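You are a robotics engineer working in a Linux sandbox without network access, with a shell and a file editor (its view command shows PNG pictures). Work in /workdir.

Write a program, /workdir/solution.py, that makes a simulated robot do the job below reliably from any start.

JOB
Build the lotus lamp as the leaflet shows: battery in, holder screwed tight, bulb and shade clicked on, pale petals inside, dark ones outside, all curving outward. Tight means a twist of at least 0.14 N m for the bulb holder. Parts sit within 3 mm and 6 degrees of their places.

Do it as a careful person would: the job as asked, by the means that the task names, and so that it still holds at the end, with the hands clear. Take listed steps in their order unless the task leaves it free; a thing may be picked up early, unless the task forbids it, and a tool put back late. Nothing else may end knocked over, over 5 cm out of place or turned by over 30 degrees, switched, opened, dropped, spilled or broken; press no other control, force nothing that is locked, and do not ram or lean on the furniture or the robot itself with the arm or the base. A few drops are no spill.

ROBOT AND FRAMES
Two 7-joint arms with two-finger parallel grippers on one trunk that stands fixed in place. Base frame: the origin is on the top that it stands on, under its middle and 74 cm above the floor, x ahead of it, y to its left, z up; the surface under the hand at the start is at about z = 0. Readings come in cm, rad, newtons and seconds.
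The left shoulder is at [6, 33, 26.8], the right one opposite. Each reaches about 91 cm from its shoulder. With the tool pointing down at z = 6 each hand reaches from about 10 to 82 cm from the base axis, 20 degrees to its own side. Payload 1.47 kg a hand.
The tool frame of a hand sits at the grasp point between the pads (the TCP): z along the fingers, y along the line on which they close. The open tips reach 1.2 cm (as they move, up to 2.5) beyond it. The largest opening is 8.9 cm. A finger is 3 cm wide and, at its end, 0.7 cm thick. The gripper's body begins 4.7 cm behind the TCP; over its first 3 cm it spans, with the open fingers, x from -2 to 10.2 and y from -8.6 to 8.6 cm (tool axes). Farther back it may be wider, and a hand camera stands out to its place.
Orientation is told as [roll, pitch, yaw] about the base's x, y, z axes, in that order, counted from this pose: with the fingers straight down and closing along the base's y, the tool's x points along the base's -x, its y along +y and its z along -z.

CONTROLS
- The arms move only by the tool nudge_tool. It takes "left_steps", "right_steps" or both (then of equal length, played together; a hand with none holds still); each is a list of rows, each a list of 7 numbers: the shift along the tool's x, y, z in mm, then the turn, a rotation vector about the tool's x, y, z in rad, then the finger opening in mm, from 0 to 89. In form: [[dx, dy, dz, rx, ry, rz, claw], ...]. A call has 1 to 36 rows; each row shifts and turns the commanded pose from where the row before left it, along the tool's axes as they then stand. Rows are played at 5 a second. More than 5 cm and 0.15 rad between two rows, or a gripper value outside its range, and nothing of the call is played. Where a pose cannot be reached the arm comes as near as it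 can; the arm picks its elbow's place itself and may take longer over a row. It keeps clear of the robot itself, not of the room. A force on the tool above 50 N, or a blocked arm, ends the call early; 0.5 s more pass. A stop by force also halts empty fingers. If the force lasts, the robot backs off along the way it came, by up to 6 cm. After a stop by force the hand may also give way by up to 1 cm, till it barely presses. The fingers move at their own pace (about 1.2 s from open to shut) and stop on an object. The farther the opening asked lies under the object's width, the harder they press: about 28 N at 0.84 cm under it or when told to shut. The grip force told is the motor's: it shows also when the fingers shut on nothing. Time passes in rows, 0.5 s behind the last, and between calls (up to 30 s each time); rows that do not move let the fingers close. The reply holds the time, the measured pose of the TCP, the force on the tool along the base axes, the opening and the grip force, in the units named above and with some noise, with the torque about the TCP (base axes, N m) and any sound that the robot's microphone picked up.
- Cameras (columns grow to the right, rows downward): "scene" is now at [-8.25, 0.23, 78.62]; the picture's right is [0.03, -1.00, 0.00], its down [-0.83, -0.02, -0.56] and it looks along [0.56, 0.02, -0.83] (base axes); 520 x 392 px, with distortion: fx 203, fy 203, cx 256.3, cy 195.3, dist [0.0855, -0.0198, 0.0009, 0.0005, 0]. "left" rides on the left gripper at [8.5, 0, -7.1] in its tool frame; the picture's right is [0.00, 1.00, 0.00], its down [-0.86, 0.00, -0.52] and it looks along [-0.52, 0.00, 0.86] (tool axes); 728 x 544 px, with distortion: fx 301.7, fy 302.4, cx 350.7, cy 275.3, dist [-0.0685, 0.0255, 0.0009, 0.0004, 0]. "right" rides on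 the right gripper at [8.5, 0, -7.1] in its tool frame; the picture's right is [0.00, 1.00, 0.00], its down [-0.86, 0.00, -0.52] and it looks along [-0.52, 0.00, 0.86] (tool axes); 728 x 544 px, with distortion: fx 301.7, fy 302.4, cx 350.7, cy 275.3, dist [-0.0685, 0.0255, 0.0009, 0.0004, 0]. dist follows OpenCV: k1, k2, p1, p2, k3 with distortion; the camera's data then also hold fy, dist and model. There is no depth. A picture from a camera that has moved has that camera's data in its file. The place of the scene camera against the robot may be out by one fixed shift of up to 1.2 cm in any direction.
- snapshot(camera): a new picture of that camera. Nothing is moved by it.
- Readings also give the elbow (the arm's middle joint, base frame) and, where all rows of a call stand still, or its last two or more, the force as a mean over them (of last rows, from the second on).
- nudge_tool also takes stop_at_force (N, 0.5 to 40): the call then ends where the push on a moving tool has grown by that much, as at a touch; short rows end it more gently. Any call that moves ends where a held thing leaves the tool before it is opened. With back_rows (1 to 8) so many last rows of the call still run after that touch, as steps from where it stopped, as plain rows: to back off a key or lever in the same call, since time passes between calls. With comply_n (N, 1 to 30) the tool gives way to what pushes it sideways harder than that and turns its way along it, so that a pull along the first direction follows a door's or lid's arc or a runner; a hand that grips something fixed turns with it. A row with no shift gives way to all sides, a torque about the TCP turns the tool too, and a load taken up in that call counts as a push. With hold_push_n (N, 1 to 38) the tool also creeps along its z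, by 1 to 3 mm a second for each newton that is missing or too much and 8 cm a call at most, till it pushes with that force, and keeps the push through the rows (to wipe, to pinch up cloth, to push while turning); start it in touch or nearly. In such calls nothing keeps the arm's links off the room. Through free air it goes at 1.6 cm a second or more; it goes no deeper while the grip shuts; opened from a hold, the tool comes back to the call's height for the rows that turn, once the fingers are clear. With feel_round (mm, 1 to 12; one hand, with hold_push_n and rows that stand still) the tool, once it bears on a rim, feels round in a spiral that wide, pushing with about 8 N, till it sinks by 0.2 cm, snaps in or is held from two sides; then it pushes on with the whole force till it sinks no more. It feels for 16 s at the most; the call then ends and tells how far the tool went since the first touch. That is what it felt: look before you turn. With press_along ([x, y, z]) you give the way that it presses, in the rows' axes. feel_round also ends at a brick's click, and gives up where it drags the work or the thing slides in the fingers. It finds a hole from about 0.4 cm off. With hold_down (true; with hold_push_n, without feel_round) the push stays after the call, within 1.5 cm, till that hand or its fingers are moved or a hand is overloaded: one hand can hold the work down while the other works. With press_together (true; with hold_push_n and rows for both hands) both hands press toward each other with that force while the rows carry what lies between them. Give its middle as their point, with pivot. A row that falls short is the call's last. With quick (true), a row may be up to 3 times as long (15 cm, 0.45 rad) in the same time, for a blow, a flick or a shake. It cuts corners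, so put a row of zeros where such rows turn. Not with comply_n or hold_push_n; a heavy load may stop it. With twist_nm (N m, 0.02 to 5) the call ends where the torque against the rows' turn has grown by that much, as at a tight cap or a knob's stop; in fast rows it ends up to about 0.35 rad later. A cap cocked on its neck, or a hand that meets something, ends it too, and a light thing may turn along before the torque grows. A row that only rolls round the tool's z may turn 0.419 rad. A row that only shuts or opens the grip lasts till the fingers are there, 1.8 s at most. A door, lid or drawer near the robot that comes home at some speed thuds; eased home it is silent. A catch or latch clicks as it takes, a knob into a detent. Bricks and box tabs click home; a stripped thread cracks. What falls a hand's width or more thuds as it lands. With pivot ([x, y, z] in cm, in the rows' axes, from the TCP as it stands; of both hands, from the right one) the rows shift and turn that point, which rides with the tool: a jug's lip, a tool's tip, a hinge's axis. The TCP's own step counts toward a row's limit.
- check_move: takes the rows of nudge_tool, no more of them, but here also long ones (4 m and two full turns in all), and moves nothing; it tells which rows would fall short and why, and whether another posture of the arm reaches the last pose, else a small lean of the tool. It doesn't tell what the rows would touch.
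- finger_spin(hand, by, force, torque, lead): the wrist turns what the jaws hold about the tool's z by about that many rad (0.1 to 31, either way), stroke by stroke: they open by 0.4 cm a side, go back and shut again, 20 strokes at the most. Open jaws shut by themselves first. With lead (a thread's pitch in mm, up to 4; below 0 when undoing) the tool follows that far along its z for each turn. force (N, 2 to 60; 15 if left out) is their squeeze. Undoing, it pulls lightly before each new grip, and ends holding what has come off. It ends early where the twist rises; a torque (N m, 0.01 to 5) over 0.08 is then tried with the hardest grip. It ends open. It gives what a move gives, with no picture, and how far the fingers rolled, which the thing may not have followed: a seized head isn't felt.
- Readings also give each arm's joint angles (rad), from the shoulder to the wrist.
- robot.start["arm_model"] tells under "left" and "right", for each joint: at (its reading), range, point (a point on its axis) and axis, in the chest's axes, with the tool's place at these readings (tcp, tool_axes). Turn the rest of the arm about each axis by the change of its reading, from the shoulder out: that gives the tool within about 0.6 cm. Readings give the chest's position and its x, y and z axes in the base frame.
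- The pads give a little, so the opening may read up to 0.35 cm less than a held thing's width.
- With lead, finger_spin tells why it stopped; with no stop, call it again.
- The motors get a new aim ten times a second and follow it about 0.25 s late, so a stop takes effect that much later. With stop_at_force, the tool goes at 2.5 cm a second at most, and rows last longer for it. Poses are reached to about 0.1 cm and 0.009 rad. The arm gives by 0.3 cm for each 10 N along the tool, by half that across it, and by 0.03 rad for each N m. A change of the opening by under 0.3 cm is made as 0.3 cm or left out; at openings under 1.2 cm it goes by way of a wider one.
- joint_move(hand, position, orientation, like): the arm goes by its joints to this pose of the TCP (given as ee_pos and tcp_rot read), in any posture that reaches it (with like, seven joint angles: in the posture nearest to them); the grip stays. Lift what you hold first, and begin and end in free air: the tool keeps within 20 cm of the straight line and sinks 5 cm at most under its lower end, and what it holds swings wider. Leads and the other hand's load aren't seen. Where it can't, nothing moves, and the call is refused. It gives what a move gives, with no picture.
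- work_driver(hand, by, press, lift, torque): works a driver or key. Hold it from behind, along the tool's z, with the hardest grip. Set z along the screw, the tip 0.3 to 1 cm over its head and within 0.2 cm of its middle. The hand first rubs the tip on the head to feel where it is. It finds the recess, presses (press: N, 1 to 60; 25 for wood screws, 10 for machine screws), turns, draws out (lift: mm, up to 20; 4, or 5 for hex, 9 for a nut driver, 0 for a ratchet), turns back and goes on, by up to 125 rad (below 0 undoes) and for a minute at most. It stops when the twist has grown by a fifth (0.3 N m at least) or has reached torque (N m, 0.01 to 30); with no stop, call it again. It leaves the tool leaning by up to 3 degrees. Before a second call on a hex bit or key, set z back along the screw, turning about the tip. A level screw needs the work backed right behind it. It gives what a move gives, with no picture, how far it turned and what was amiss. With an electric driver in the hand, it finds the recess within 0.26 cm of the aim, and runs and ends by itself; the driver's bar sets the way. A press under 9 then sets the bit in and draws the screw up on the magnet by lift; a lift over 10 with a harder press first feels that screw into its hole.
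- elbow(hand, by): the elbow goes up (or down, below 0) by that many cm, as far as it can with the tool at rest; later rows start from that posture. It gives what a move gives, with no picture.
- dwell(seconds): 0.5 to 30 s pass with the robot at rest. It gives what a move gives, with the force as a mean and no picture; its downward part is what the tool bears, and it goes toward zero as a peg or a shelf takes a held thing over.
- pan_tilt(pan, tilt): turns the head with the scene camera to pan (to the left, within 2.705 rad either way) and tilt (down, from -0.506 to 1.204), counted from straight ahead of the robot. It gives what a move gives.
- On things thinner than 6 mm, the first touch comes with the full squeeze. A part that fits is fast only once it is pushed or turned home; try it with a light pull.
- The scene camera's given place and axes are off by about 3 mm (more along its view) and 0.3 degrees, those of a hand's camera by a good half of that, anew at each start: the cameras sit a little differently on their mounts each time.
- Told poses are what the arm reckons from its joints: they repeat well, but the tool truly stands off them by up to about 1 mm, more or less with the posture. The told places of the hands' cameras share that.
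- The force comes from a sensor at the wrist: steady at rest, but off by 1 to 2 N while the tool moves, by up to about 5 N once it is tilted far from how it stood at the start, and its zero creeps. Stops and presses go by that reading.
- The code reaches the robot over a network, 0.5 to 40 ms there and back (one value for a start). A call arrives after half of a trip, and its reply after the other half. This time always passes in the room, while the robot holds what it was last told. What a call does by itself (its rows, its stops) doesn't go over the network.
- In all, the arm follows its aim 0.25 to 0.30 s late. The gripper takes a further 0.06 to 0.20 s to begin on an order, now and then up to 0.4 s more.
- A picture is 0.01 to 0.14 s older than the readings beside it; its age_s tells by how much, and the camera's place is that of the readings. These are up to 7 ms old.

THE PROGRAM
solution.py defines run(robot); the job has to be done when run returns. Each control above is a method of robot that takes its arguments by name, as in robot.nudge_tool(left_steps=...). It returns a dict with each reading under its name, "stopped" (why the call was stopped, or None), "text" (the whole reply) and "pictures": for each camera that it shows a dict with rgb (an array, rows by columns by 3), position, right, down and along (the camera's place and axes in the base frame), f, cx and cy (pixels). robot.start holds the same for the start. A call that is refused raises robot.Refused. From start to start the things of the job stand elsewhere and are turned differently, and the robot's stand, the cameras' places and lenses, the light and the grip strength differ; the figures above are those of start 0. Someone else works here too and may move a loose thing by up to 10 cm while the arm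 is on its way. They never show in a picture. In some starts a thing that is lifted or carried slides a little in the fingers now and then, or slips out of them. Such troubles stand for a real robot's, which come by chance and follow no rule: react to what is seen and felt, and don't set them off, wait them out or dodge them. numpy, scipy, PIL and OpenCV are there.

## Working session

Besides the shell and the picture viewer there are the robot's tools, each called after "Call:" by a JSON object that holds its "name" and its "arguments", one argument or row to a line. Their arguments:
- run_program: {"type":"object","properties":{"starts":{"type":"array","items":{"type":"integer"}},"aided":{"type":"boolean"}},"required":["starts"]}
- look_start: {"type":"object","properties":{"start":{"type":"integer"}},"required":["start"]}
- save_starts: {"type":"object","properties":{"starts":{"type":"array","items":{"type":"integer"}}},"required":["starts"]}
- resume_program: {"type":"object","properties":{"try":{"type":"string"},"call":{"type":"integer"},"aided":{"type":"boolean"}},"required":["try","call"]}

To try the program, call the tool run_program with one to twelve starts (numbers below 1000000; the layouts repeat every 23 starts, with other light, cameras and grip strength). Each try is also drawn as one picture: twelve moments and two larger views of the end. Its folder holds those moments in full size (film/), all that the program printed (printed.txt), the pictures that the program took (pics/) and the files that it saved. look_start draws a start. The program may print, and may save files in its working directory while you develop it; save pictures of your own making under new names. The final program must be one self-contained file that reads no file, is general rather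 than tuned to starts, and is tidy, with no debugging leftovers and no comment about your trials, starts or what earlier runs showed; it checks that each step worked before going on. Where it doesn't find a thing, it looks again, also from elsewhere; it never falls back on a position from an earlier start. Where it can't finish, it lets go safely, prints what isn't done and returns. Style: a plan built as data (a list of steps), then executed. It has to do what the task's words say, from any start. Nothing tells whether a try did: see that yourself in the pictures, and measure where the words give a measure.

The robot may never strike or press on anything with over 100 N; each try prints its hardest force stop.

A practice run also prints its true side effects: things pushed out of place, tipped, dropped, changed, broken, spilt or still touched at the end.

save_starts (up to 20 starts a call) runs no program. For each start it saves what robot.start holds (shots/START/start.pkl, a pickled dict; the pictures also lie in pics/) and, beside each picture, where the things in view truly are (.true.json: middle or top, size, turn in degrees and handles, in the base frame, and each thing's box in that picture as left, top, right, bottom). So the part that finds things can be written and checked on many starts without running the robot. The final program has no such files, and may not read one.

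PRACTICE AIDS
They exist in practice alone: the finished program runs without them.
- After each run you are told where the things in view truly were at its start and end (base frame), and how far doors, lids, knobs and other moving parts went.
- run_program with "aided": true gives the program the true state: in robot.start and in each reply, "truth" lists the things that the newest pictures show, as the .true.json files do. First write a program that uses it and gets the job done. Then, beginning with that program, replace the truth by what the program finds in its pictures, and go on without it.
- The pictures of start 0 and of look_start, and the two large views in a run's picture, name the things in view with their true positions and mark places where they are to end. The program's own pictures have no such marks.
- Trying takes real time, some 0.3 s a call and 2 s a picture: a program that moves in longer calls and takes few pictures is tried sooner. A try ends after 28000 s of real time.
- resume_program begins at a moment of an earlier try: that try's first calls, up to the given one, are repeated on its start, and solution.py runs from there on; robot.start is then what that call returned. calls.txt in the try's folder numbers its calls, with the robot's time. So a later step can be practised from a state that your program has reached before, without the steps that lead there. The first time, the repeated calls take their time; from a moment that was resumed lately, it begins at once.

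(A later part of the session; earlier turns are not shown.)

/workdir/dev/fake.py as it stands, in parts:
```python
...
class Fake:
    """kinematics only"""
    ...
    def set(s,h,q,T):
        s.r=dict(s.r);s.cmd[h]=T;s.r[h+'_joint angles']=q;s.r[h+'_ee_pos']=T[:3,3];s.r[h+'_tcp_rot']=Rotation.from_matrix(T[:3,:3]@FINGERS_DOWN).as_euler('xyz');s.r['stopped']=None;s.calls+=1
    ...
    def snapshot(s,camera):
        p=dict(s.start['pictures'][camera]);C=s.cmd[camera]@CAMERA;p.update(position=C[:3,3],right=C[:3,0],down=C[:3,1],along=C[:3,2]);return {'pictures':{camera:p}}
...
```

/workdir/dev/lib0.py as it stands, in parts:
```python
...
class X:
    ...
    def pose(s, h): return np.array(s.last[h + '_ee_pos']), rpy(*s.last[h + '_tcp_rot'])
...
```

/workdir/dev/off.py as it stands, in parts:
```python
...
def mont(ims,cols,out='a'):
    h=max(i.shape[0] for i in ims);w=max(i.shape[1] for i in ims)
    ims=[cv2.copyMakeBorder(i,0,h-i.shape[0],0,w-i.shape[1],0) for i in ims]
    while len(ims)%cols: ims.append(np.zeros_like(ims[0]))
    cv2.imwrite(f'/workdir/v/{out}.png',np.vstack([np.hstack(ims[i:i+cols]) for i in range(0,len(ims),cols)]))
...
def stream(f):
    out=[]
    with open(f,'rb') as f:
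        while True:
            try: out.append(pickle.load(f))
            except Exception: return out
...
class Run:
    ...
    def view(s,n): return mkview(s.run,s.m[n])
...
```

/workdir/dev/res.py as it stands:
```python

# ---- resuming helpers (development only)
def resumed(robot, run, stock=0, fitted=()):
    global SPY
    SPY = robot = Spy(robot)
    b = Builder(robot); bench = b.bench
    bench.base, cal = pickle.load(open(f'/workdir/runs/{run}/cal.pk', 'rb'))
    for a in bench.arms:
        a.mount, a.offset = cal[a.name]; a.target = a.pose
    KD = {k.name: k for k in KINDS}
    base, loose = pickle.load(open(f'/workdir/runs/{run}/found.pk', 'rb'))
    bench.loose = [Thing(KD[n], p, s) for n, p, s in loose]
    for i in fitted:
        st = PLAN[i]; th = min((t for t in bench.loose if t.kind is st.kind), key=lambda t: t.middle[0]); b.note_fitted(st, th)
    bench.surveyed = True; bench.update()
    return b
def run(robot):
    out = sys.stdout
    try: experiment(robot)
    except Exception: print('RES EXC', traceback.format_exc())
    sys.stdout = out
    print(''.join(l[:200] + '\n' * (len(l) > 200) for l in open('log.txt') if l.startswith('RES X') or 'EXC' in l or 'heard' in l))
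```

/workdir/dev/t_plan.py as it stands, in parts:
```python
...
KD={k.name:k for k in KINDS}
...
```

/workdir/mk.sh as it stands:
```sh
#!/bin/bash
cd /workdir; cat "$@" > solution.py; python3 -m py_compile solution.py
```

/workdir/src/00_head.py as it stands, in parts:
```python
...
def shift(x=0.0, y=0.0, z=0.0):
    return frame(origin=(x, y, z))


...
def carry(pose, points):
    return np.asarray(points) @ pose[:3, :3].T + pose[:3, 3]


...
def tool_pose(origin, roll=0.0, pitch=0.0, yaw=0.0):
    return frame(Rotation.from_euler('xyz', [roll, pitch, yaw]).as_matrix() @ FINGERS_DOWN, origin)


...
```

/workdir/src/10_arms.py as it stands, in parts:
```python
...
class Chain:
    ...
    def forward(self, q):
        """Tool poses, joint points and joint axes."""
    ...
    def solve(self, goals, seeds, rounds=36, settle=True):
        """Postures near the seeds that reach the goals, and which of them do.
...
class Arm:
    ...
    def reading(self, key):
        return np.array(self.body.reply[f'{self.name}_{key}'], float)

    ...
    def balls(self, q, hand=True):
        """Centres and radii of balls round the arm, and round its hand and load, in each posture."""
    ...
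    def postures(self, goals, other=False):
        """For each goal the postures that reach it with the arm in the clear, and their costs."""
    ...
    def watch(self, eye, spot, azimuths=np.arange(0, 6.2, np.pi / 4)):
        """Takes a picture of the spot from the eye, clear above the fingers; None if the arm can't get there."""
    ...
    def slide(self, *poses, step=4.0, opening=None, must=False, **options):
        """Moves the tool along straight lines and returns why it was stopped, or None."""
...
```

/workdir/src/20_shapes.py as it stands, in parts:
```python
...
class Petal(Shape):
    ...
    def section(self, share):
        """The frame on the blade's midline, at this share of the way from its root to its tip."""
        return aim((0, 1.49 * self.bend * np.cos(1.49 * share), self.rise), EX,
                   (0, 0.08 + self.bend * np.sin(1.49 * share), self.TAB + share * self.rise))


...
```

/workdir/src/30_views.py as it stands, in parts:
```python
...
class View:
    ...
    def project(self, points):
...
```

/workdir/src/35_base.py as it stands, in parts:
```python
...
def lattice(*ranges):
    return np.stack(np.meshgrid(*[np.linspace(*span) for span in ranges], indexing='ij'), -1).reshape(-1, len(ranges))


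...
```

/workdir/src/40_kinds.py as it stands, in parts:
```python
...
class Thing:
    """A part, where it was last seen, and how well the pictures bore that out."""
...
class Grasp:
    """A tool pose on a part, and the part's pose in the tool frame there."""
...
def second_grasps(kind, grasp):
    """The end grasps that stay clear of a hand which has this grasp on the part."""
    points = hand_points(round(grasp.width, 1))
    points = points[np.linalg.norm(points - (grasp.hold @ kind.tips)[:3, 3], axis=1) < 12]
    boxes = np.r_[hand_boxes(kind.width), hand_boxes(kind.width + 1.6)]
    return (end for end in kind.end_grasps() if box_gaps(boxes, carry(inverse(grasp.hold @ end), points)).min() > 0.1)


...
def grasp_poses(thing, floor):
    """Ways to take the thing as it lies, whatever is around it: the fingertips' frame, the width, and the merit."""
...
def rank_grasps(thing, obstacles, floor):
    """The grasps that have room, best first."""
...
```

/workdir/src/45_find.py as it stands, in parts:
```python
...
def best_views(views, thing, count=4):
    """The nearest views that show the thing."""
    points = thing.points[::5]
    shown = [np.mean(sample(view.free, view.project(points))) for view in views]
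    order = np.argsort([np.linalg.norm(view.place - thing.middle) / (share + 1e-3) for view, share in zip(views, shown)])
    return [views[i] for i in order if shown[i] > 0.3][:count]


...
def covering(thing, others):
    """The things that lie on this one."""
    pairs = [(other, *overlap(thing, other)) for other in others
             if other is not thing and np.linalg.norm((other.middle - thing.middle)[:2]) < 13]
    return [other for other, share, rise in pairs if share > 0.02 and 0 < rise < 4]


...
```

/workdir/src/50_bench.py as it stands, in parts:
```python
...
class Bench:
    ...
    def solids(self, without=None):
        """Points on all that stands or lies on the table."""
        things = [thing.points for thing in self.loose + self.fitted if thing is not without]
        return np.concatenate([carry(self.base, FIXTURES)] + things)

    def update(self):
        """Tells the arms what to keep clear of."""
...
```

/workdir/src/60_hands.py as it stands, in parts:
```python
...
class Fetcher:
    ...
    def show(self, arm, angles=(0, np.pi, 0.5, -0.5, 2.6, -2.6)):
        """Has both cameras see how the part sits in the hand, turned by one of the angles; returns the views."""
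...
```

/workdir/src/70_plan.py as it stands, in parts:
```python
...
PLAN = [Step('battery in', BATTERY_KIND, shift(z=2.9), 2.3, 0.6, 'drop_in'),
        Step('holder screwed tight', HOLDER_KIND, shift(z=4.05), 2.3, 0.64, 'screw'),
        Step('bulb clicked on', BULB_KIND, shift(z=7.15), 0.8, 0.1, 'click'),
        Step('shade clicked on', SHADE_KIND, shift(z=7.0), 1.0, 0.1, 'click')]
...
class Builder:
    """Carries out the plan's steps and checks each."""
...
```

```bash
cd /workdir/dev; cat > t_st.py <<'E'
"""load a logged state into the fake robot"""
src=open('/workdir/dev/t_plan.py').read().split("V='v'")[0]; exec(src); V=True; G=[]
def state(run,n=None,title=None):
    ss=stream(f'/workdir/runs/{run}/states.pk'); s=ss[-1] if n is None else [s for s in ss if s['n']>=n][0]
    f=Fake(int(run.split('start')[1])%23,False);B=Builder(f);b=B.bench;un=lambda t:t and Thing(KD[t[0]],t[1],t[2])
    b.base=s['base'];b.board=s.get('board',stream(f'/workdir/runs/{run}/states.pk')[0]['base']);b.loose=[un(t) for t in s['loose']];B.done={st:un(s['done'][st.title]) for st in PLAN if st.title in s['done']};b.fitted=list(B.done.values());b.surveyed=b.fresh=True;b.update()
    for a in b.arms:
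        _,_,T,op,held,g=s['arms'][a.name];q,c=a.postures([T]);f.set(a.name,q[0][c[0].argmin()],T);B.body.reply=f.r;a.target=T
        a.held,a.grasp=un(held),g and Grasp(**g);a.opening=op;f.r[a.name+'_gripper_width']=op
    return B,next((st for st in PLAN if st not in B.done),None)
def diagnose(B,st):
    b=B.bench
    for t in b.loose:
        if t.kind is st.kind:
            gp=list(grasp_poses(t,b.floor));gs=rank_grasps(t,b.solids(t),b.floor)
            print(t.kind.name,t.middle,'axis',t.pose[:3,2],'low',t.points[:,2].min().round(2),'poses',len(gp),'ranked',len(gs),'second',sum(g.by_end or next(second_grasps(t.kind,g),None) is not None for g in gs),'covers',len(covering(t,b.loose)))
            if gs: print('   merits',np.round([g.merit for g in gs[:5]],2),'reach',[np.isfinite(a.postures([g.pose for g in gs[:60]])[1].min(1)).sum() for a in b.arms])
E
cat > t_3.py <<'E'
exec(open('t_st.py').read())
ims=[]
for run,n in (('030_start5',300),('030_start6',948),('030_start8',200),('030_start12',887)):
    B,st=state(run,n);print(run,st.title);diagnose(B,st)
    R=Run(run);t=[t for t in B.bench.loose if t.kind is st.kind][0]
    vs=[R.view(k) for k in R.m if n-45<k<n+45]
    for v in best_views(vs,t,2): ims.append(show(v,[(t.kind.shape,t.pose)],(120,90),2))
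mont(ims,4)
E
python3 t_3.py
```

```text
030_start5 shade clicked on
shade [55.92 14.31  3.12] axis [ 0.17 -0.98 -0.  ] low 0.85 poses 56 ranked 0 second 0 covers 0
030_start6 dark petal in socket 8
dark petal [65.22 10.56  0.99] axis [0.19 0.92 0.34] low -0.55 poses 0 ranked 0 second 0 covers 0
030_start8 bulb clicked on
bulb [53.37 -3.68  1.86] axis [-0.51 -0.86  0.05] low 0.9 poses 4 ranked 0 second 0 covers 0
030_start12 dark petal in socket 8Traceback (most recent call last):
  File "/workdir/dev/t_3.py", line 5, in <module>
    R=Run(run);t=[t for t in B.bench.loose if t.kind is st.kind][0]
                 ~~~~~~~~~~~~~~~~~~~~~~~~~~~~~~~~~~~~~~~~~~~~~~~^^^
IndexError: list index out of range
```

View /workdir/v/a.png

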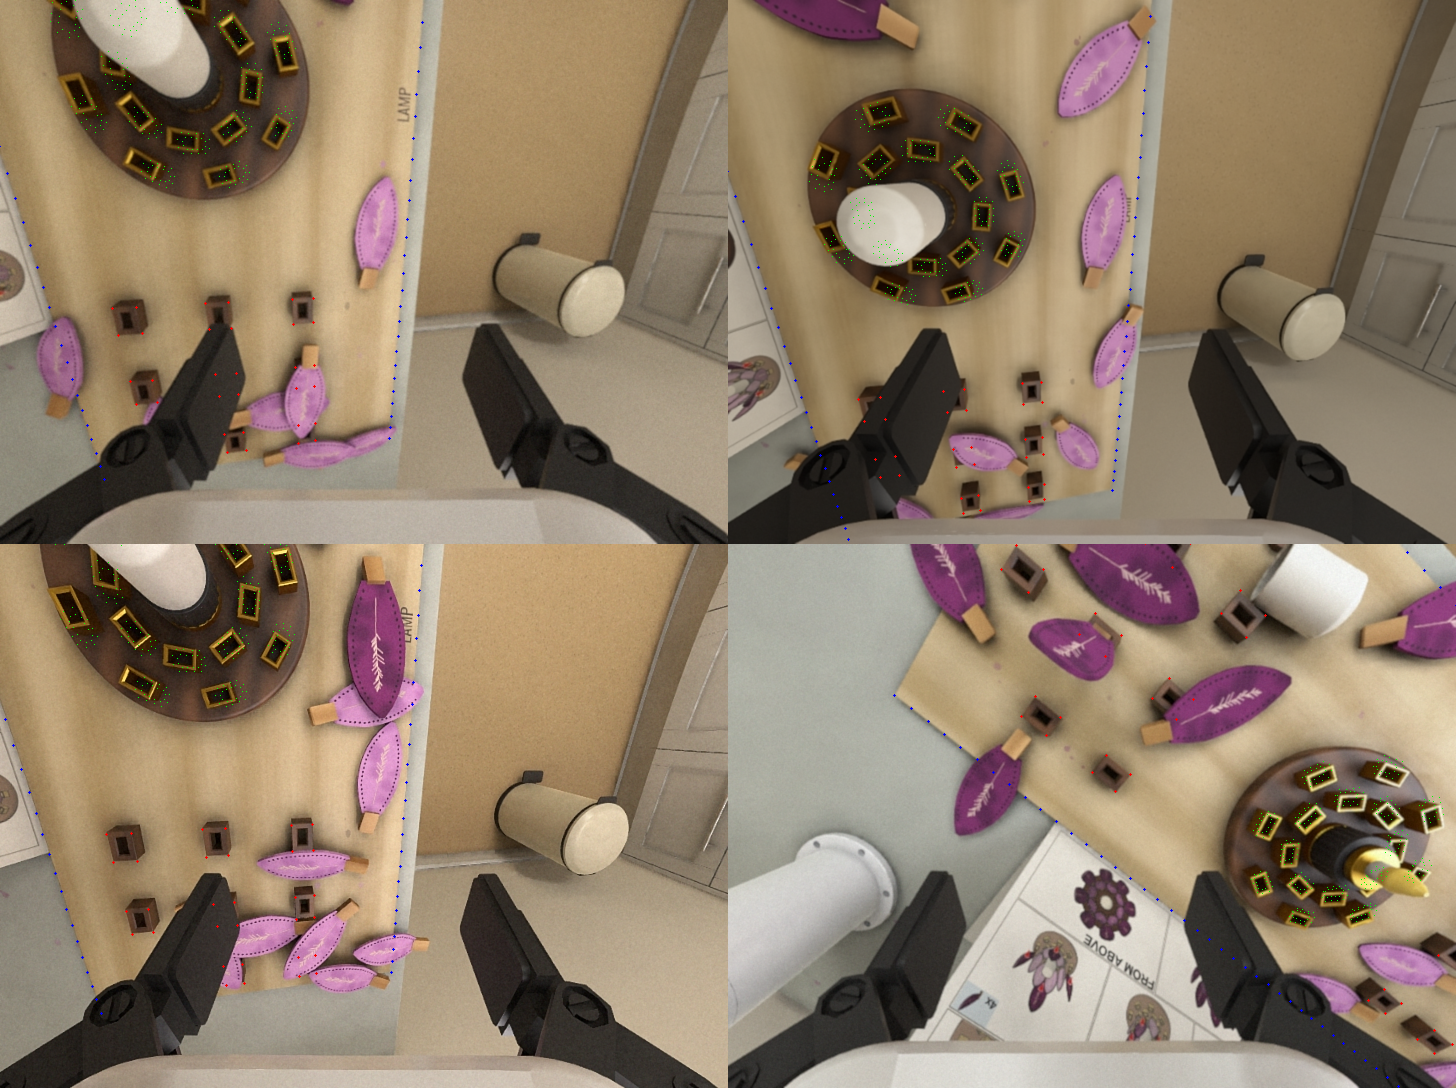

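```bash
cd /workdir/dev; sed -i "s/,('030_start12',887))/)/" t_3.py; sed -i "s/mont(ims,4)/mont(ims,3)/; s/best_views(vs,t,2)/best_views(vs,t,3)/" t_3.py; python3 t_3.py;  awk '/==== bulb/{f=1} /==== shade/{f=0} f' ../runs/030_start8/log.txt | grep -E "RES|stopped|heard|REFUSED" | cut -c1-150 | grep -vE "steady|measure|base moved" | head -20
```

```text
030_start5 shade clicked on
shade [55.92 14.31  3.12] axis [ 0.17 -0.98 -0.  ] low 0.85 poses 56 ranked 0 second 0 covers 0
030_start6 dark petal in socket 8
dark petal [65.22 10.56  0.99] axis [0.19 0.92 0.34] low -0.55 poses 0 ranked 0 second 0 covers 0
030_start8 bulb clicked on
bulb [53.37 -3.68  1.86] axis [-0.51 -0.86  0.05] low 0.9 poses 4 ranked 0 second 0 covers 0
RES ==== bulb clicked on t248.3 n121 cpu17
RES pick left pale petal [62.13  1.97  1.54] w1.6/3.0 at[-0.    1.23 -0.05] tilt0.05 m2.27 endFalse
RES   pick s0.93 fill0.93 d[-0.02  0.   -0.18] r[-0.  0.  1.] err[ 0.01 -0.13  0.06] dtilt2 dyaw0
RES   pick s0.91 fill0.94 d[-0.02  0.02 -0.02] r[-1.  0.  0.] err[-0.01 -0.1   0.05] dtilt0 dyaw0
RES   feel short0.00 F[-0.1  0.2 -0.4]
RES   squeeze True w1.57/1.60 g12.2
RES put_down
#134 t269.6 nudge L [43.51, -12.37, 11.97] [0.028, -0.028, 0.015] F[0.9, 1.4, 4.5] w1.6 g16.6  stops so far: 1, the hardest at 52 N | stopped in row 2
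#135 t270.6 nudge L [43.52, -12.39, 11.96] [0.026, -0.028, 0.018] F[0.4, 0.1, 0.0] w1.6 g15.4 {'stop_at_force': 3} stops so far: 1, the hardest at 52 
RES   feel short8.66 F[0.4 0.1 0. ]
#136 t271.8 nudge L [43.52, -12.37, 12.06] [0.025, -0.028, 0.018] F[0.3, -0.1, -0.2] w2.83 g0.0  heard: thud | stops so far: 1, the hardest at 52 N
RES stock [ 38.22 -12.5 ] [0, 0, 1, 1, 8, 8] cpu21 mem277
RES pick left bulb [57.51  0.23  1.83] w1.6/3.0 at[-1.77 -0.01  0.15] tilt0.00 m2.00 endFalse
RES   pick s0.03 fill0.02 d[-0. -0. -0.] r[-0. -0. -0.] 
RES !!!! Changed the bulb is not where it was
RES stock [57.51  0.23] [0, 0, 1, 1, 8, 8] cpu25 mem277
RES pick right pale petal [57.69 -6.98  1.55] w4.4/5.8 at[-0.    3.15  5.78] tilt0.03 m1.84 endFalse
RES   pick s0.89 fill0.93 d[-0.08  0.03  0.07] r[ 2. -1. -1.] err[-0.1  -0.05  0.22] dtilt3 dyaw-0
RES   pick s0.88 fill0.93 d[ 0.02 -0.01 -0.02] r[-0. -0. -2.] err[-0.07 -0.06  0.2 ] dtilt3 dyaw-0
RES   feel short0.00 F[-0.6  0.4  0. ]
```

View /workdir/v/a.png

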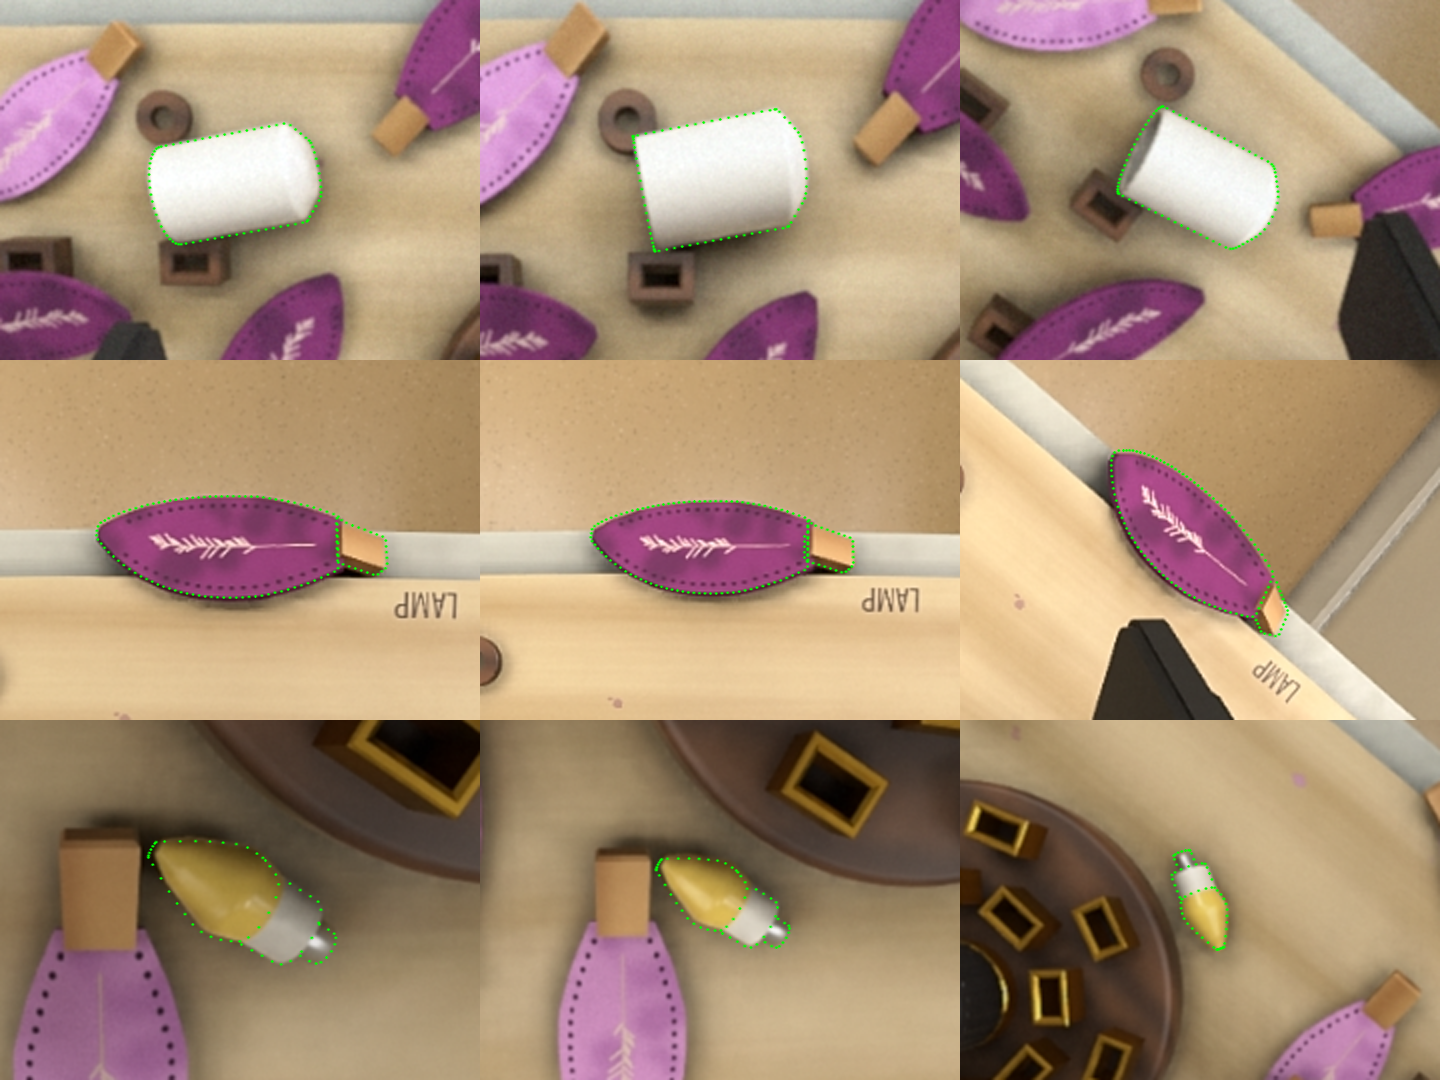

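```bash
cd /workdir/dev; grep -E "^#(12[89]|13[0-6]) " ../runs/030_start8/log.txt | cut -c1-330; cat > t_4.py <<'E'
exec(open('t_st.py').read())
B,st=state('030_start6',948);t=B.bench.loose[0];sh=t.kind.shape
for s in (0.1,.22,.33,.43,.6,.8): 
    c=t.pose@sh.section(s);print(s,carry(c,[(-2.7,0,0),(2.7,0,0)]).ravel())
print(carry(t.pose,[(-.8,0,0),(.8,0,0),(-.8,0,2.4),(.8,0,2.4)]).ravel(), B.bench.base[:3,3])
ims=[]
for run in ('030_start6','030_start2','030_start5','030_start12'):
    R=Run(run);base=[t for t in R.things if t['tag']=='stock'][0]['base']
    vs=[R.view(k) for k in sorted(R.m)[6:23]];v=min(vs,key=lambda v:np.linalg.norm(v.place-carry(base,(13,25,30))))
    im=v.rgb[...,::-1].copy()
    for x,z in ((19.5,.88),(22,0)):
        for u in v.project(carry(base,lattice((x,0,1),(-60,60,61),(z,0,1)))): cv2.circle(im,(int(u[0]+.5),int(u[1]+.5)),1,(255,0,0),-1)
    ims.append(im[:400])
mont(ims,2)
E
python3 t_4.py; ls ../runs/030_start8/film
```

```text
#128 t258.2 nudge L [59.37, 6.97, 7.01] [0.021, 0.028, 2.098] F[0.4, -0.2, -0.4] w3.0 g0.0  
#129 t261.1 nudge L [59.35, 6.82, 3.48] [0.021, 0.028, 2.098] F[-0.1, 0.2, -0.4] w3.0 g0.1 {'stop_at_force': 4} 
#130 t262.3 nudge L [59.35, 6.81, 3.49] [0.019, 0.028, 2.098] F[0.1, -0.1, -0.2] w1.57 g12.2  
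#131 t263.6 nudge L [59.34, 6.8, 5.48] [0.019, 0.026, 2.098] F[0.1, 0.1, -0.8] w1.57 g12.5 {'stop_at_force': 12} 
#132 t265.4 nudge L [59.92, 7.06, 15.53] [0.049, -0.002, 2.098] F[0.4, -0.3, -0.5] w1.57 g14.4  
#133 t268.4 joint L [41.17, -11.97, 15.57] [0.047, 0.0, 0.005] F[0.2, 0.3, -0.9] w1.57 g14.2 q[ 1.2  0.5 -0.3  1.7  0.1  1.1 -2.3]  
#134 t269.6 nudge L [43.51, -12.37, 11.97] [0.028, -0.028, 0.015] F[0.9, 1.4, 4.5] w1.6 g16.6  stops so far: 1, the hardest at 52 N | stopped in row 2 (left hand): the force on the tool passed its limit at 52 N (the readings are from after the stop); the commanded pose is now the measured one
#135 t270.6 nudge L [43.52, -12.39, 11.96] [0.026, -0.028, 0.018] F[0.4, 0.1, 0.0] w1.6 g15.4 {'stop_at_force': 3} stops so far: 1, the hardest at 52 N | stopped in row 2 (left hand): the force on the tool changed by as much as was asked; the commanded pose now lies on the row's line, as far along as the tool got
#136 t271.8 nudge L [43.52, -12.37, 12.06] [0.025, -0.028, 0.018] F[0.3, -0.1, -0.2] w2.83 g0.0  heard: thud | stops so far: 1, the hardest at 52 N
0.1 [62.62  7.54  2.17 67.61  7.27  0.13]
0.22 [62.6   8.94  1.96 67.6   8.67 -0.08]
0.33 [62.61 10.22  1.8  67.6   9.95 -0.25]
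0.43 [62.62 11.36  1.69 67.61 11.09 -0.36]
0.6 [62.7  13.26  1.62 67.69 12.99 -0.43]
0.8 [62.87 15.38  1.77 67.86 15.11 -0.28]
[63.96  4.    0.89 65.44  3.92  0.29 64.41  6.21  1.71 65.89  6.13  1.1 ] [44.14  2.03 -0.  ]
00_0s.png
01_35s.png
02_57s.png
03_105s.png
04_183s.png
05_276s.png
06_394s.png
07_491s.png
08_677s.png
09_944s.png
10_1048s.png
11_1215s.png
```

View /workdir/v/a.png

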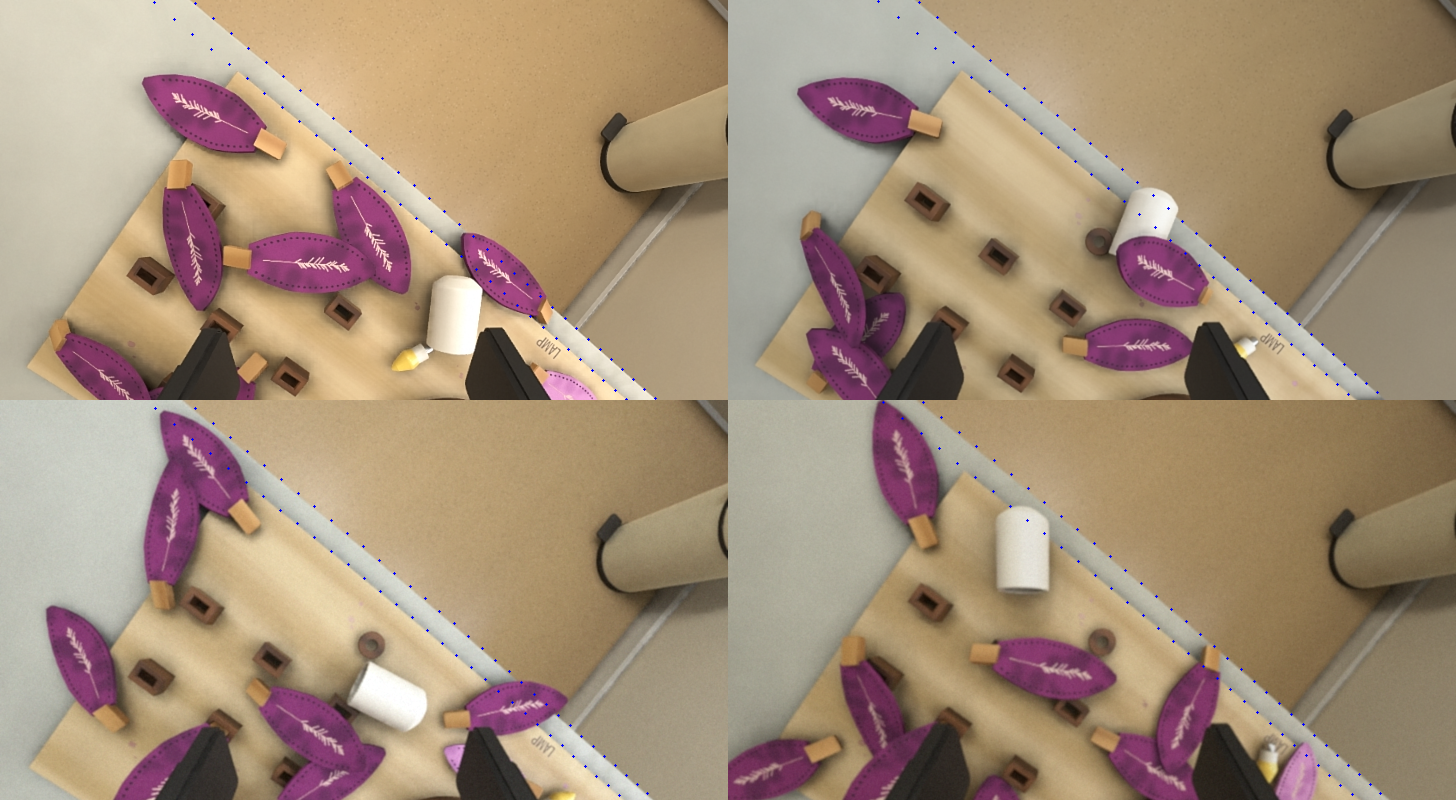

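```bash
cd /workdir/dev; cat > t_5.py <<'E'
exec(open('t_st.py').read())
B,st=state('030_start8',121);L,R=B.bench.arms
q=np.array([[1.2,.5,-.3,1.7,.1,1.1,-2.3]]);T=tool_pose((41.17,-11.97,15.57),.047,0,.005)
q,ok=L.chain.solve(T,q,6,False);print(q,ok)
for z in (0,-3.6,-8):
    q,ok=L.chain.solve(shift(z=z)@T,q,6,False);c,r=L.balls(q);g=B.body.obstacles.query(c[0])[0]-r;print(z,q,g.round(1)[:19]);print(L.chain.forward(q)[1][0].ravel())
E
python3 t_5.py; grep -E "^#1[23][0-9] .* R " ../runs/030_start8/log.txt | cut -c1-170 | tail -3; python3 -c "
from PIL import Image; print(Image.open('/workdir/runs/030_start8/film/05_276s.png').size)"
```

```text
[[ 1.18  0.45 -0.31  1.67  0.12  1.08 -2.3 ]] [ True]
0 [[ 1.18  0.45 -0.31  1.67  0.12  1.08 -2.3 ]] [ 9.1  8.4  8.3  8.8  9.9 11.4  7.9 11.7 15.4 21.3 19.5 17.8 18.7 15.3 18.7 22.6 24.1 11.7 16.9]
[  6.    33.    26.8    6.    33.    26.8   10.84  21.27  53.22  14.04  17.72  51.05  36.07  -7.51  40.48  36.07  -7.51  40.48  41.17 -12.68  30.53]
-3.6 [[ 1.17  0.49 -0.3   1.72  0.14  0.99 -2.31]] [ 9.1  8.3  8.1  8.5  9.5 10.9  7.4 11.2 14.6 19.8 17.7 15.8 16.8 11.9 15.6 20.7 22.3  9.9 15.1]
[  6.    33.    26.8    6.    33.    26.8   11.34  20.22  52.63  14.49  16.75  50.26  36.02  -7.55  36.88  36.02  -7.55  36.88  41.17 -12.68  26.93]
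-8 [[ 1.17  0.56 -0.29  1.75  0.16  0.9  -2.32]] [ 9.1  8.1  7.7  8.   8.9 10.3  6.6 10.4 13.4 17.9 15.4 13.7 14.6  7.5 11.3 17.  20.1  7.7 12.6]
[  6.    33.    26.8    6.    33.    26.8   12.12  18.72  51.65  15.17  15.38  48.98  35.95  -7.62  32.48  35.95  -7.62  32.48  41.17 -12.68  22.53]
#121 t248.3 nudge R [43.93, 1.86, 15.69] [-0.004, -0.002, -2.414] F[-0.8, -0.1, 0.1] w6.8 g0.0  
#122 t250.8 joint R [40.02, -38.11, 28.0] [0.0, 0.0, -2.684] F[-0.2, 0.3, 0.3] w6.8 g0.1 q[ 0.5 -0.5 -0.5  2.3 -0.3  1.3 -0.4]  
#139 t278.9 joint R [38.02, -22.47, 21.39] [0.145, 0.365, -0.736] F[-0.3, 0.0, 0.3] w6.8 g0.1 q[ 0.5 -0.4 -0.4  2.4  0.2  1.2 -2.3]  stops so far: 1, the hardest at 52 N
(640, 400)
```

View /workdir/runs/030_start8/film/05_276s.png

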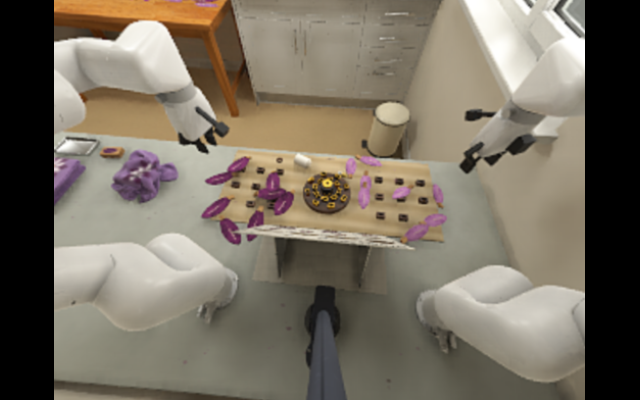

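```bash
cd /workdir; cat > dev/x17.py <<'E'
def experiment(robot):
    b = resumed(robot, '030_start8', fitted=(0, 1)); bench = b.bench; L, R = bench.arms
    def rep(t): print('RES X', t, L.pose[:3, 3] - L.offset, L.reading('tcp_rot'), 'F', L.force, L.reading('wrist_torque'), L.joints, L.reading('elbow'))
    L.opening = 1.18; rep('start')
    for k in range(8):
        s = L.slide(shift(z=-0.7) @ L.target, step=0.25, stop_at_force=8); rep(k)
        if s: print('RES X', s); break
    for c in ('scene', 'left', 'right'): b.body.robot.snapshot(camera=c)
    R.watch((62, -25, 35), (35, -8, 20))
E
./mk.sh src/*.py dev/devlib.py dev/log.py dev/res.py dev/x17.py
```

```text
(no output)
```

Call:
{"name": "resume_program", "arguments": {
  "try": "runs/030_start8",
  "call": 133
}}

```text
start 8: the program ran to its end; ended at 279 s after 13 calls; force stops 0; side effects: lotus inner4 is still touched; picture: runs/033_start8/film.png
truly, at the start (base frame, cm): battery pack middle [48.0, -21.4, 2.6], turned -84.0 degrees; pale lamp petal middle [47.0, -26.9, 2.2], turned -135.0 degrees; pale lamp petal middle [47.6, -40.1, 0.7], turned 87.0 degrees; pale lamp petal middle [62.3, -14.2, 1.4], turned -18.0 degrees; pale lamp petal middle [36.1, -36.5, 1.2], turned 25.0 degrees; pale lamp petal middle [62.1, 2.1, 1.3], turned 30.0 degrees; pale lamp petal middle [50.6, -13.0, 1.4], turned -93.0 degrees; pale lamp petal middle [57.7, -6.9, 1.4], turned 88.0 degrees; pale lamp petal middle [30.1, -29.2, 1.8], turned 37.0 degrees; dark lamp petal middle [37.8, 17.4, 2.3], turned 66.0 degrees; dark lamp petal middle [46.4, 23.5, 3.2], turned 102.0 degrees; dark lamp petal middle [47.4, 44.7, 1.0], turned 18.0 degrees; dark lamp petal middle [53.5, 38.7, 3.2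], turned 67.0 degrees; dark lamp petal middle [40.8, 23.6, 3.0], turned -175.0 degrees; dark lamp petal middle [33.8, 41.6, 1.6], turned 50.0 degrees; dark lamp petal middle [25.2, 34.9, 1.0], turned 133.0 degrees
truly, at the end (base frame, cm): pale lamp petal middle [47.0, -26.9, 2.2], turned -135.0 degrees; pale lamp petal middle [47.6, -40.2, 0.7], turned 88.0 degrees; pale lamp petal middle [62.3, -14.2, 1.4], turned -18.0 degrees; pale lamp petal middle [36.1, -36.5, 1.2], turned 25.0 degrees; pale lamp petal middle [35.8, -11.9, 7.8], turned -90.0 degrees; pale lamp petal middle [50.6, -13.0, 1.4], turned -93.0 degrees; pale lamp petal middle [57.7, -6.9, 1.4], turned 88.0 degrees; pale lamp petal middle [30.0, -29.2, 1.7], turned 37.0 degrees; dark lamp petal middle [37.8, 17.3, 2.3], turned 67.0 degrees; dark lamp petal middle [46.4, 23.6, 3.2], turned 101.0 degrees; dark lamp petal middle [40.7, 23.7, 3.0], turned -176.0 degrees; dark lamp petal middle [33.8, 41.6, 1.6], turned 50.0 degrees; dark lamp petal middle [25.2, 34.9, 1.0], turned 133.0 degrees; dark lamp petal middle [28.4, 26.3, 1.4], turned 81.0 degrees; bulb holder middle [43.9, 2.1, 6.0], turned -171.0 degrees; candle bulb middle [57.5, 0.2, 1.8], turned 4.0 degrees
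RES X start [ 41.17 -11.99  15.63] [0.05 0.   0.  ] F [ 0.6  0.5 -0.5] [-0.06  0.09  0.  ] [ 1.19  0.45 -0.33  1.67  0.13  1.09 -2.31] [14.   17.59 51.  ]
RES X 0 [ 41.2  -12.    14.88] [0.05 0.   0.01] F [ 0.5  0.3 -0.5] [-0.03  0.07  0.02] [ 1.19  0.46 -0.33  1.68  0.13  1.07 -2.31] [14.   17.39 50.9 ]
RES X 1 [ 41.18 -11.93  14.23] [0.05 0.   0.01] F [ 0.1  0.4 -0.5] [-0.06  0.02  0.  ] [ 1.19  0.46 -0.32  1.69  0.13  1.05 -2.31] [14.1 17.3 50.8]
RES X 2 [ 41.19 -11.96  13.5 ] [0.05 0.   0.01] F [ 0.2 -0.3  0. ] [0.05 0.01 0.01] [ 1.19  0.47 -0.32  1.7   0.13  1.03 -2.31] [14.2 17.1 50.6]
RES X 3 [ 41.22 -11.98  12.83] [0.05 0.   0.01] F [ 0.1  0.2 -0.8] [-0.01  0.01  0.01] [ 1.18  0.48 -0.32  1.7   0.14  1.02 -2.31] [14.3  16.92 50.41]
RES X 4 [ 41.2  -11.97  12.15] [0.05 0.   0.01] F [ 1.2 -0.2 -0.3] [0.02 0.16 0.02] [ 1.18  0.49 -0.31  1.71  0.14  1.   -2.31] [14.4  16.81 50.31]
RES X 5 [ 41.17 -11.94  11.48] [0.05 0.   0.01] F [0.5 0.5 0. ] [-0.07  0.07  0.01] [ 1.18  0.5  -0.31  1.72  0.14  0.99 -2.31] [14.5  16.59 50.07]
RES X 6 [ 41.19 -11.95  10.78] [0.05 0.   0.01] F [ 0.3  0.2 -0.5] [-0.03  0.04  0.  ] [ 1.18  0.51 -0.3   1.73  0.14  0.97 -2.32] [14.69 16.39 49.9 ]
RES X 7 [ 41.18 -11.95  10.07] [0.05 0.   0.01] F [ 0.1 -0.2  0.1] [0.04 0.02 0.  ] [ 1.17  0.52 -0.3   1.73  0.15  0.95 -2.32] [14.8  16.21 49.7 ]
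```

```bash
cd /workdir; sed -n 131,137p runs/030_start8/calls.txt | cut -c1-300; cat > dev/x17.py <<'E'
def experiment(robot):
    b = resumed(robot, '030_start8', fitted=(0, 1)); bench = b.bench; L, R = bench.arms
    def rep(t): print('RES X', t, L.pose[:3, 3] - L.offset, L.reading('tcp_rot'), 'F', L.force, L.reading('wrist_torque'), L.joints, L.reading('elbow'), L.width, L.grip_force)
    L.opening = 1.18; rep('start')
    for c in ('left',): b.body.robot.snapshot(camera=c)
    s = L.slide(shift(z=-8) @ L.target); rep(s)
    for c in ('scene', 'left'): b.body.robot.snapshot(camera=c)
    R.watch((52, -30, 25), (38, -10, 12))
E
./mk.sh src/*.py dev/devlib.py dev/log.py dev/res.py dev/x17.py
```

```text
131 263.6 s nudge_tool
132 265.4 s nudge_tool
133 268.4 s joint_move
134 269.6 s nudge_tool
135 270.6 s nudge_tool
136 271.8 s nudge_tool
137 273.3 s nudge_tool
```

Call:
{"name": "resume_program", "arguments": {
  "try": "runs/030_start8",
  "call": 133
}}

```text
start 8: the program ran to its end; ended at 272 s after 7 calls; force stops 0; side effects: lotus inner4 is still touched; picture: runs/034_start8/film.png
truly, at the start (base frame, cm): battery pack middle [48.0, -21.4, 2.6], turned -84.0 degrees; pale lamp petal middle [47.0, -26.9, 2.2], turned -135.0 degrees; pale lamp petal middle [47.6, -40.1, 0.7], turned 87.0 degrees; pale lamp petal middle [62.3, -14.2, 1.4], turned -18.0 degrees; pale lamp petal middle [36.1, -36.5, 1.2], turned 25.0 degrees; pale lamp petal middle [62.1, 2.1, 1.3], turned 30.0 degrees; pale lamp petal middle [50.6, -13.0, 1.4], turned -93.0 degrees; pale lamp petal middle [57.7, -6.9, 1.4], turned 88.0 degrees; pale lamp petal middle [30.1, -29.2, 1.8], turned 37.0 degrees; dark lamp petal middle [37.8, 17.4, 2.3],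 turned 66.0 degrees; dark lamp petal middle [46.4, 23.5, 3.2], turned 102.0 degrees; dark lamp petal middle [47.4, 44.7, 1.0], turned 18.0 degrees; dark lamp petal middle [53.5, 38.7, 3.2], turned 67.0 degrees; dark lamp petal middle [40.8, 23.6, 3.0], turned -175.0 degrees; dark lamp petal middle [33.8, 41.6, 1.6], turned 50.0 degrees; dark lamp petal middle [25.2, 34.9, 1.0], turned 133.0 degrees
truly, at the end (base frame, cm): pale lamp petal middle [47.0, -26.9, 2.2], turned -135.0 degrees; pale lamp petal middle [47.6, -40.2, 0.7], turned 88.0 degrees; pale lamp petal middle [62.3, -14.2, 1.4], turned -18.0 degrees; pale lamp petal middle [36.1, -36.5, 1.2], turned 25.0 degrees; pale lamp petal middle [35.8, -11.9, 5.3], turned -90.0 degrees; pale lamp petal middle [50.6, -13.0, 1.4], turned -93.0 degrees; pale lamp petal middle [57.7, -6.9, 1.4], turned 88.0 degrees; pale lamp petal middle [30.0, -29.2, 1.7], turned 37.0 degrees; dark lamp petal middle [37.8, 17.3, 2.3], turned 67.0 degrees; dark lamp petal middle [46.4, 23.6, 3.2], turned 101.0 degrees; dark lamp petal middle [47.4, 44.7, 1.0], turned 18.0 degrees; dark lamp petal middle [53.6, 38.7, 3.2], turned 67.0 degrees; dark lamp petal middle [40.7, 23.7, 3.0], turned -176.0 degrees; dark lamp petal middle [33.8, 41.6, 1.6], turned 50.0 degrees; dark lamp petal middle [25.2, 34.9, 1.0], turned 133.0 degrees; dark lamp petal middle [28.4, 26.3, 1.4], turned 81.0 degrees
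RES X start [ 41.17 -11.99  15.63] [0.05 0.   0.  ] F [ 0.6  0.5 -0.5] [-0.06  0.09  0.  ] [ 1.19  0.45 -0.33  1.67  0.13  1.09 -2.31] [14.   17.59 51.  ] 1.57 12.6
RES X None [ 41.24 -11.97   7.61] [0.04 0.   0.01] F [ 0.4 -0.1 -0.4] [0.02 0.03 0.01] [ 1.19  0.56 -0.32  1.75  0.18  0.9  -2.34] [14.9  15.2  48.89] 1.57 12.1
```

```bash
cd /workdir; cat > dev/x17.py <<'E'
def experiment(robot):
    b = resumed(robot, '030_start8', fitted=(0, 1)); bench = b.bench; L, R = bench.arms
    def rep(t): print('RES X', t, L.pose[:3, 3] - L.offset, L.reading('tcp_rot'), 'F', L.force, L.reading('wrist_torque'), L.joints, L.reading('elbow'), L.width, L.grip_force)
    L.opening = 1.18; rep('start'); print('RES X', robot.start.get('stopped'), robot.start.get('clock'))
    for c in ('scene', 'left'): b.body.robot.snapshot(camera=c)
    R.watch((52, -30, 25), (38, -10, 12))
E
./mk.sh src/*.py dev/devlib.py dev/log.py dev/res.py dev/x17.py
```

```text
(no output)
```

Call:
{"name": "resume_program", "arguments": {
  "try": "runs/030_start8",
  "call": 134
}}

```text
start 8: the program ran to its end; ended at 272 s after 5 calls; force stops 0; side effects: lotus inner4 is still touched; picture: runs/035_start8/film.png
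truly, at the start (base frame, cm): battery pack middle [48.0, -21.4, 2.6], turned -84.0 degrees; pale lamp petal middle [47.0, -26.9, 2.2], turned -135.0 degrees; pale lamp petal middle [47.6, -40.1, 0.7], turned 87.0 degrees; pale lamp petal middle [62.3, -14.2, 1.4], turned -18.0 degrees; pale lamp petal middle [36.1, -36.5, 1.2], turned 25.0 degrees; pale lamp petal middle [62.1, 2.1, 1.3], turned 30.0 degrees; pale lamp petal middle [50.6, -13.0, 1.4], turned -93.0 degrees; pale lamp petal middle [57.7, -6.9, 1.4], turned 88.0 degrees; pale lamp petal middle [30.1, -29.2, 1.8], turned 37.0 degrees; dark lamp petal middle [37.8, 17.4, 2.3], turned 66.0 degrees; dark lamp petal middle [46.4, 23.5, 3.2], turned 102.0 degrees; dark lamp petal middle [47.4, 44.7, 1.0], turned 18.0 degrees; dark lamp petal middle [53.5, 38.7, 3.2], turned 67.0 degrees; dark lamp petal middle [40.8, 23.6, 3.0], turned -175.0 degrees; dark lamp petal middle [33.8, 41.6, 1.6], turned 50.0 degrees; dark lamp petal middle [25.2, 34.9, 1.0], turned 133.0 degrees
truly, at the end (base frame, cm): pale lamp petal middle [47.0, -26.9, 2.2], turned -135.0 degrees; pale lamp petal middle [47.6, -40.2, 0.7], turned 88.0 degrees; pale lamp petal middle [62.3, -14.2, 1.4], turned -18.0 degrees; pale lamp petal middle [36.1, -36.5, 1.2], turned 25.0 degrees; pale lamp petal middle [35.7, -11.9, 5.1], turned -90.0 degrees; pale lamp petal middle [50.6, -13.0, 1.4], turned -93.0 degrees; pale lamp petal middle [57.7, -6.9, 1.4], turned 88.0 degrees; pale lamp petal middle [30.0, -29.2, 1.7], turned 37.0 degrees; dark lamp petal middle [37.8, 17.3, 2.3], turned 67.0 degrees; dark lamp petal middle [46.4, 23.6, 3.2], turned 101.0 degrees; dark lamp petal middle [47.4, 44.7, 1.0], turned 18.0 degrees; dark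 lamp petal middle [53.6, 38.7, 3.2], turned 67.0 degrees; dark lamp petal middle [40.7, 23.7, 3.0], turned -176.0 degrees; dark lamp petal middle [33.8, 41.6, 1.6], turned 50.0 degrees; dark lamp petal middle [25.2, 34.9, 1.0], turned 133.0 degrees; dark lamp petal middle [28.4, 26.3, 1.4], turned 81.0 degrees
RES X start [ 41.15 -11.92   7.59] [0.05 0.   0.01] F [ 0.  -0.1 -0.8] [0.03 0.   0.01] [ 1.19  0.56 -0.32  1.75  0.18  0.9  -2.34] [14.9  15.19 49.  ] 1.57 12.6
RES X None 268.9
```

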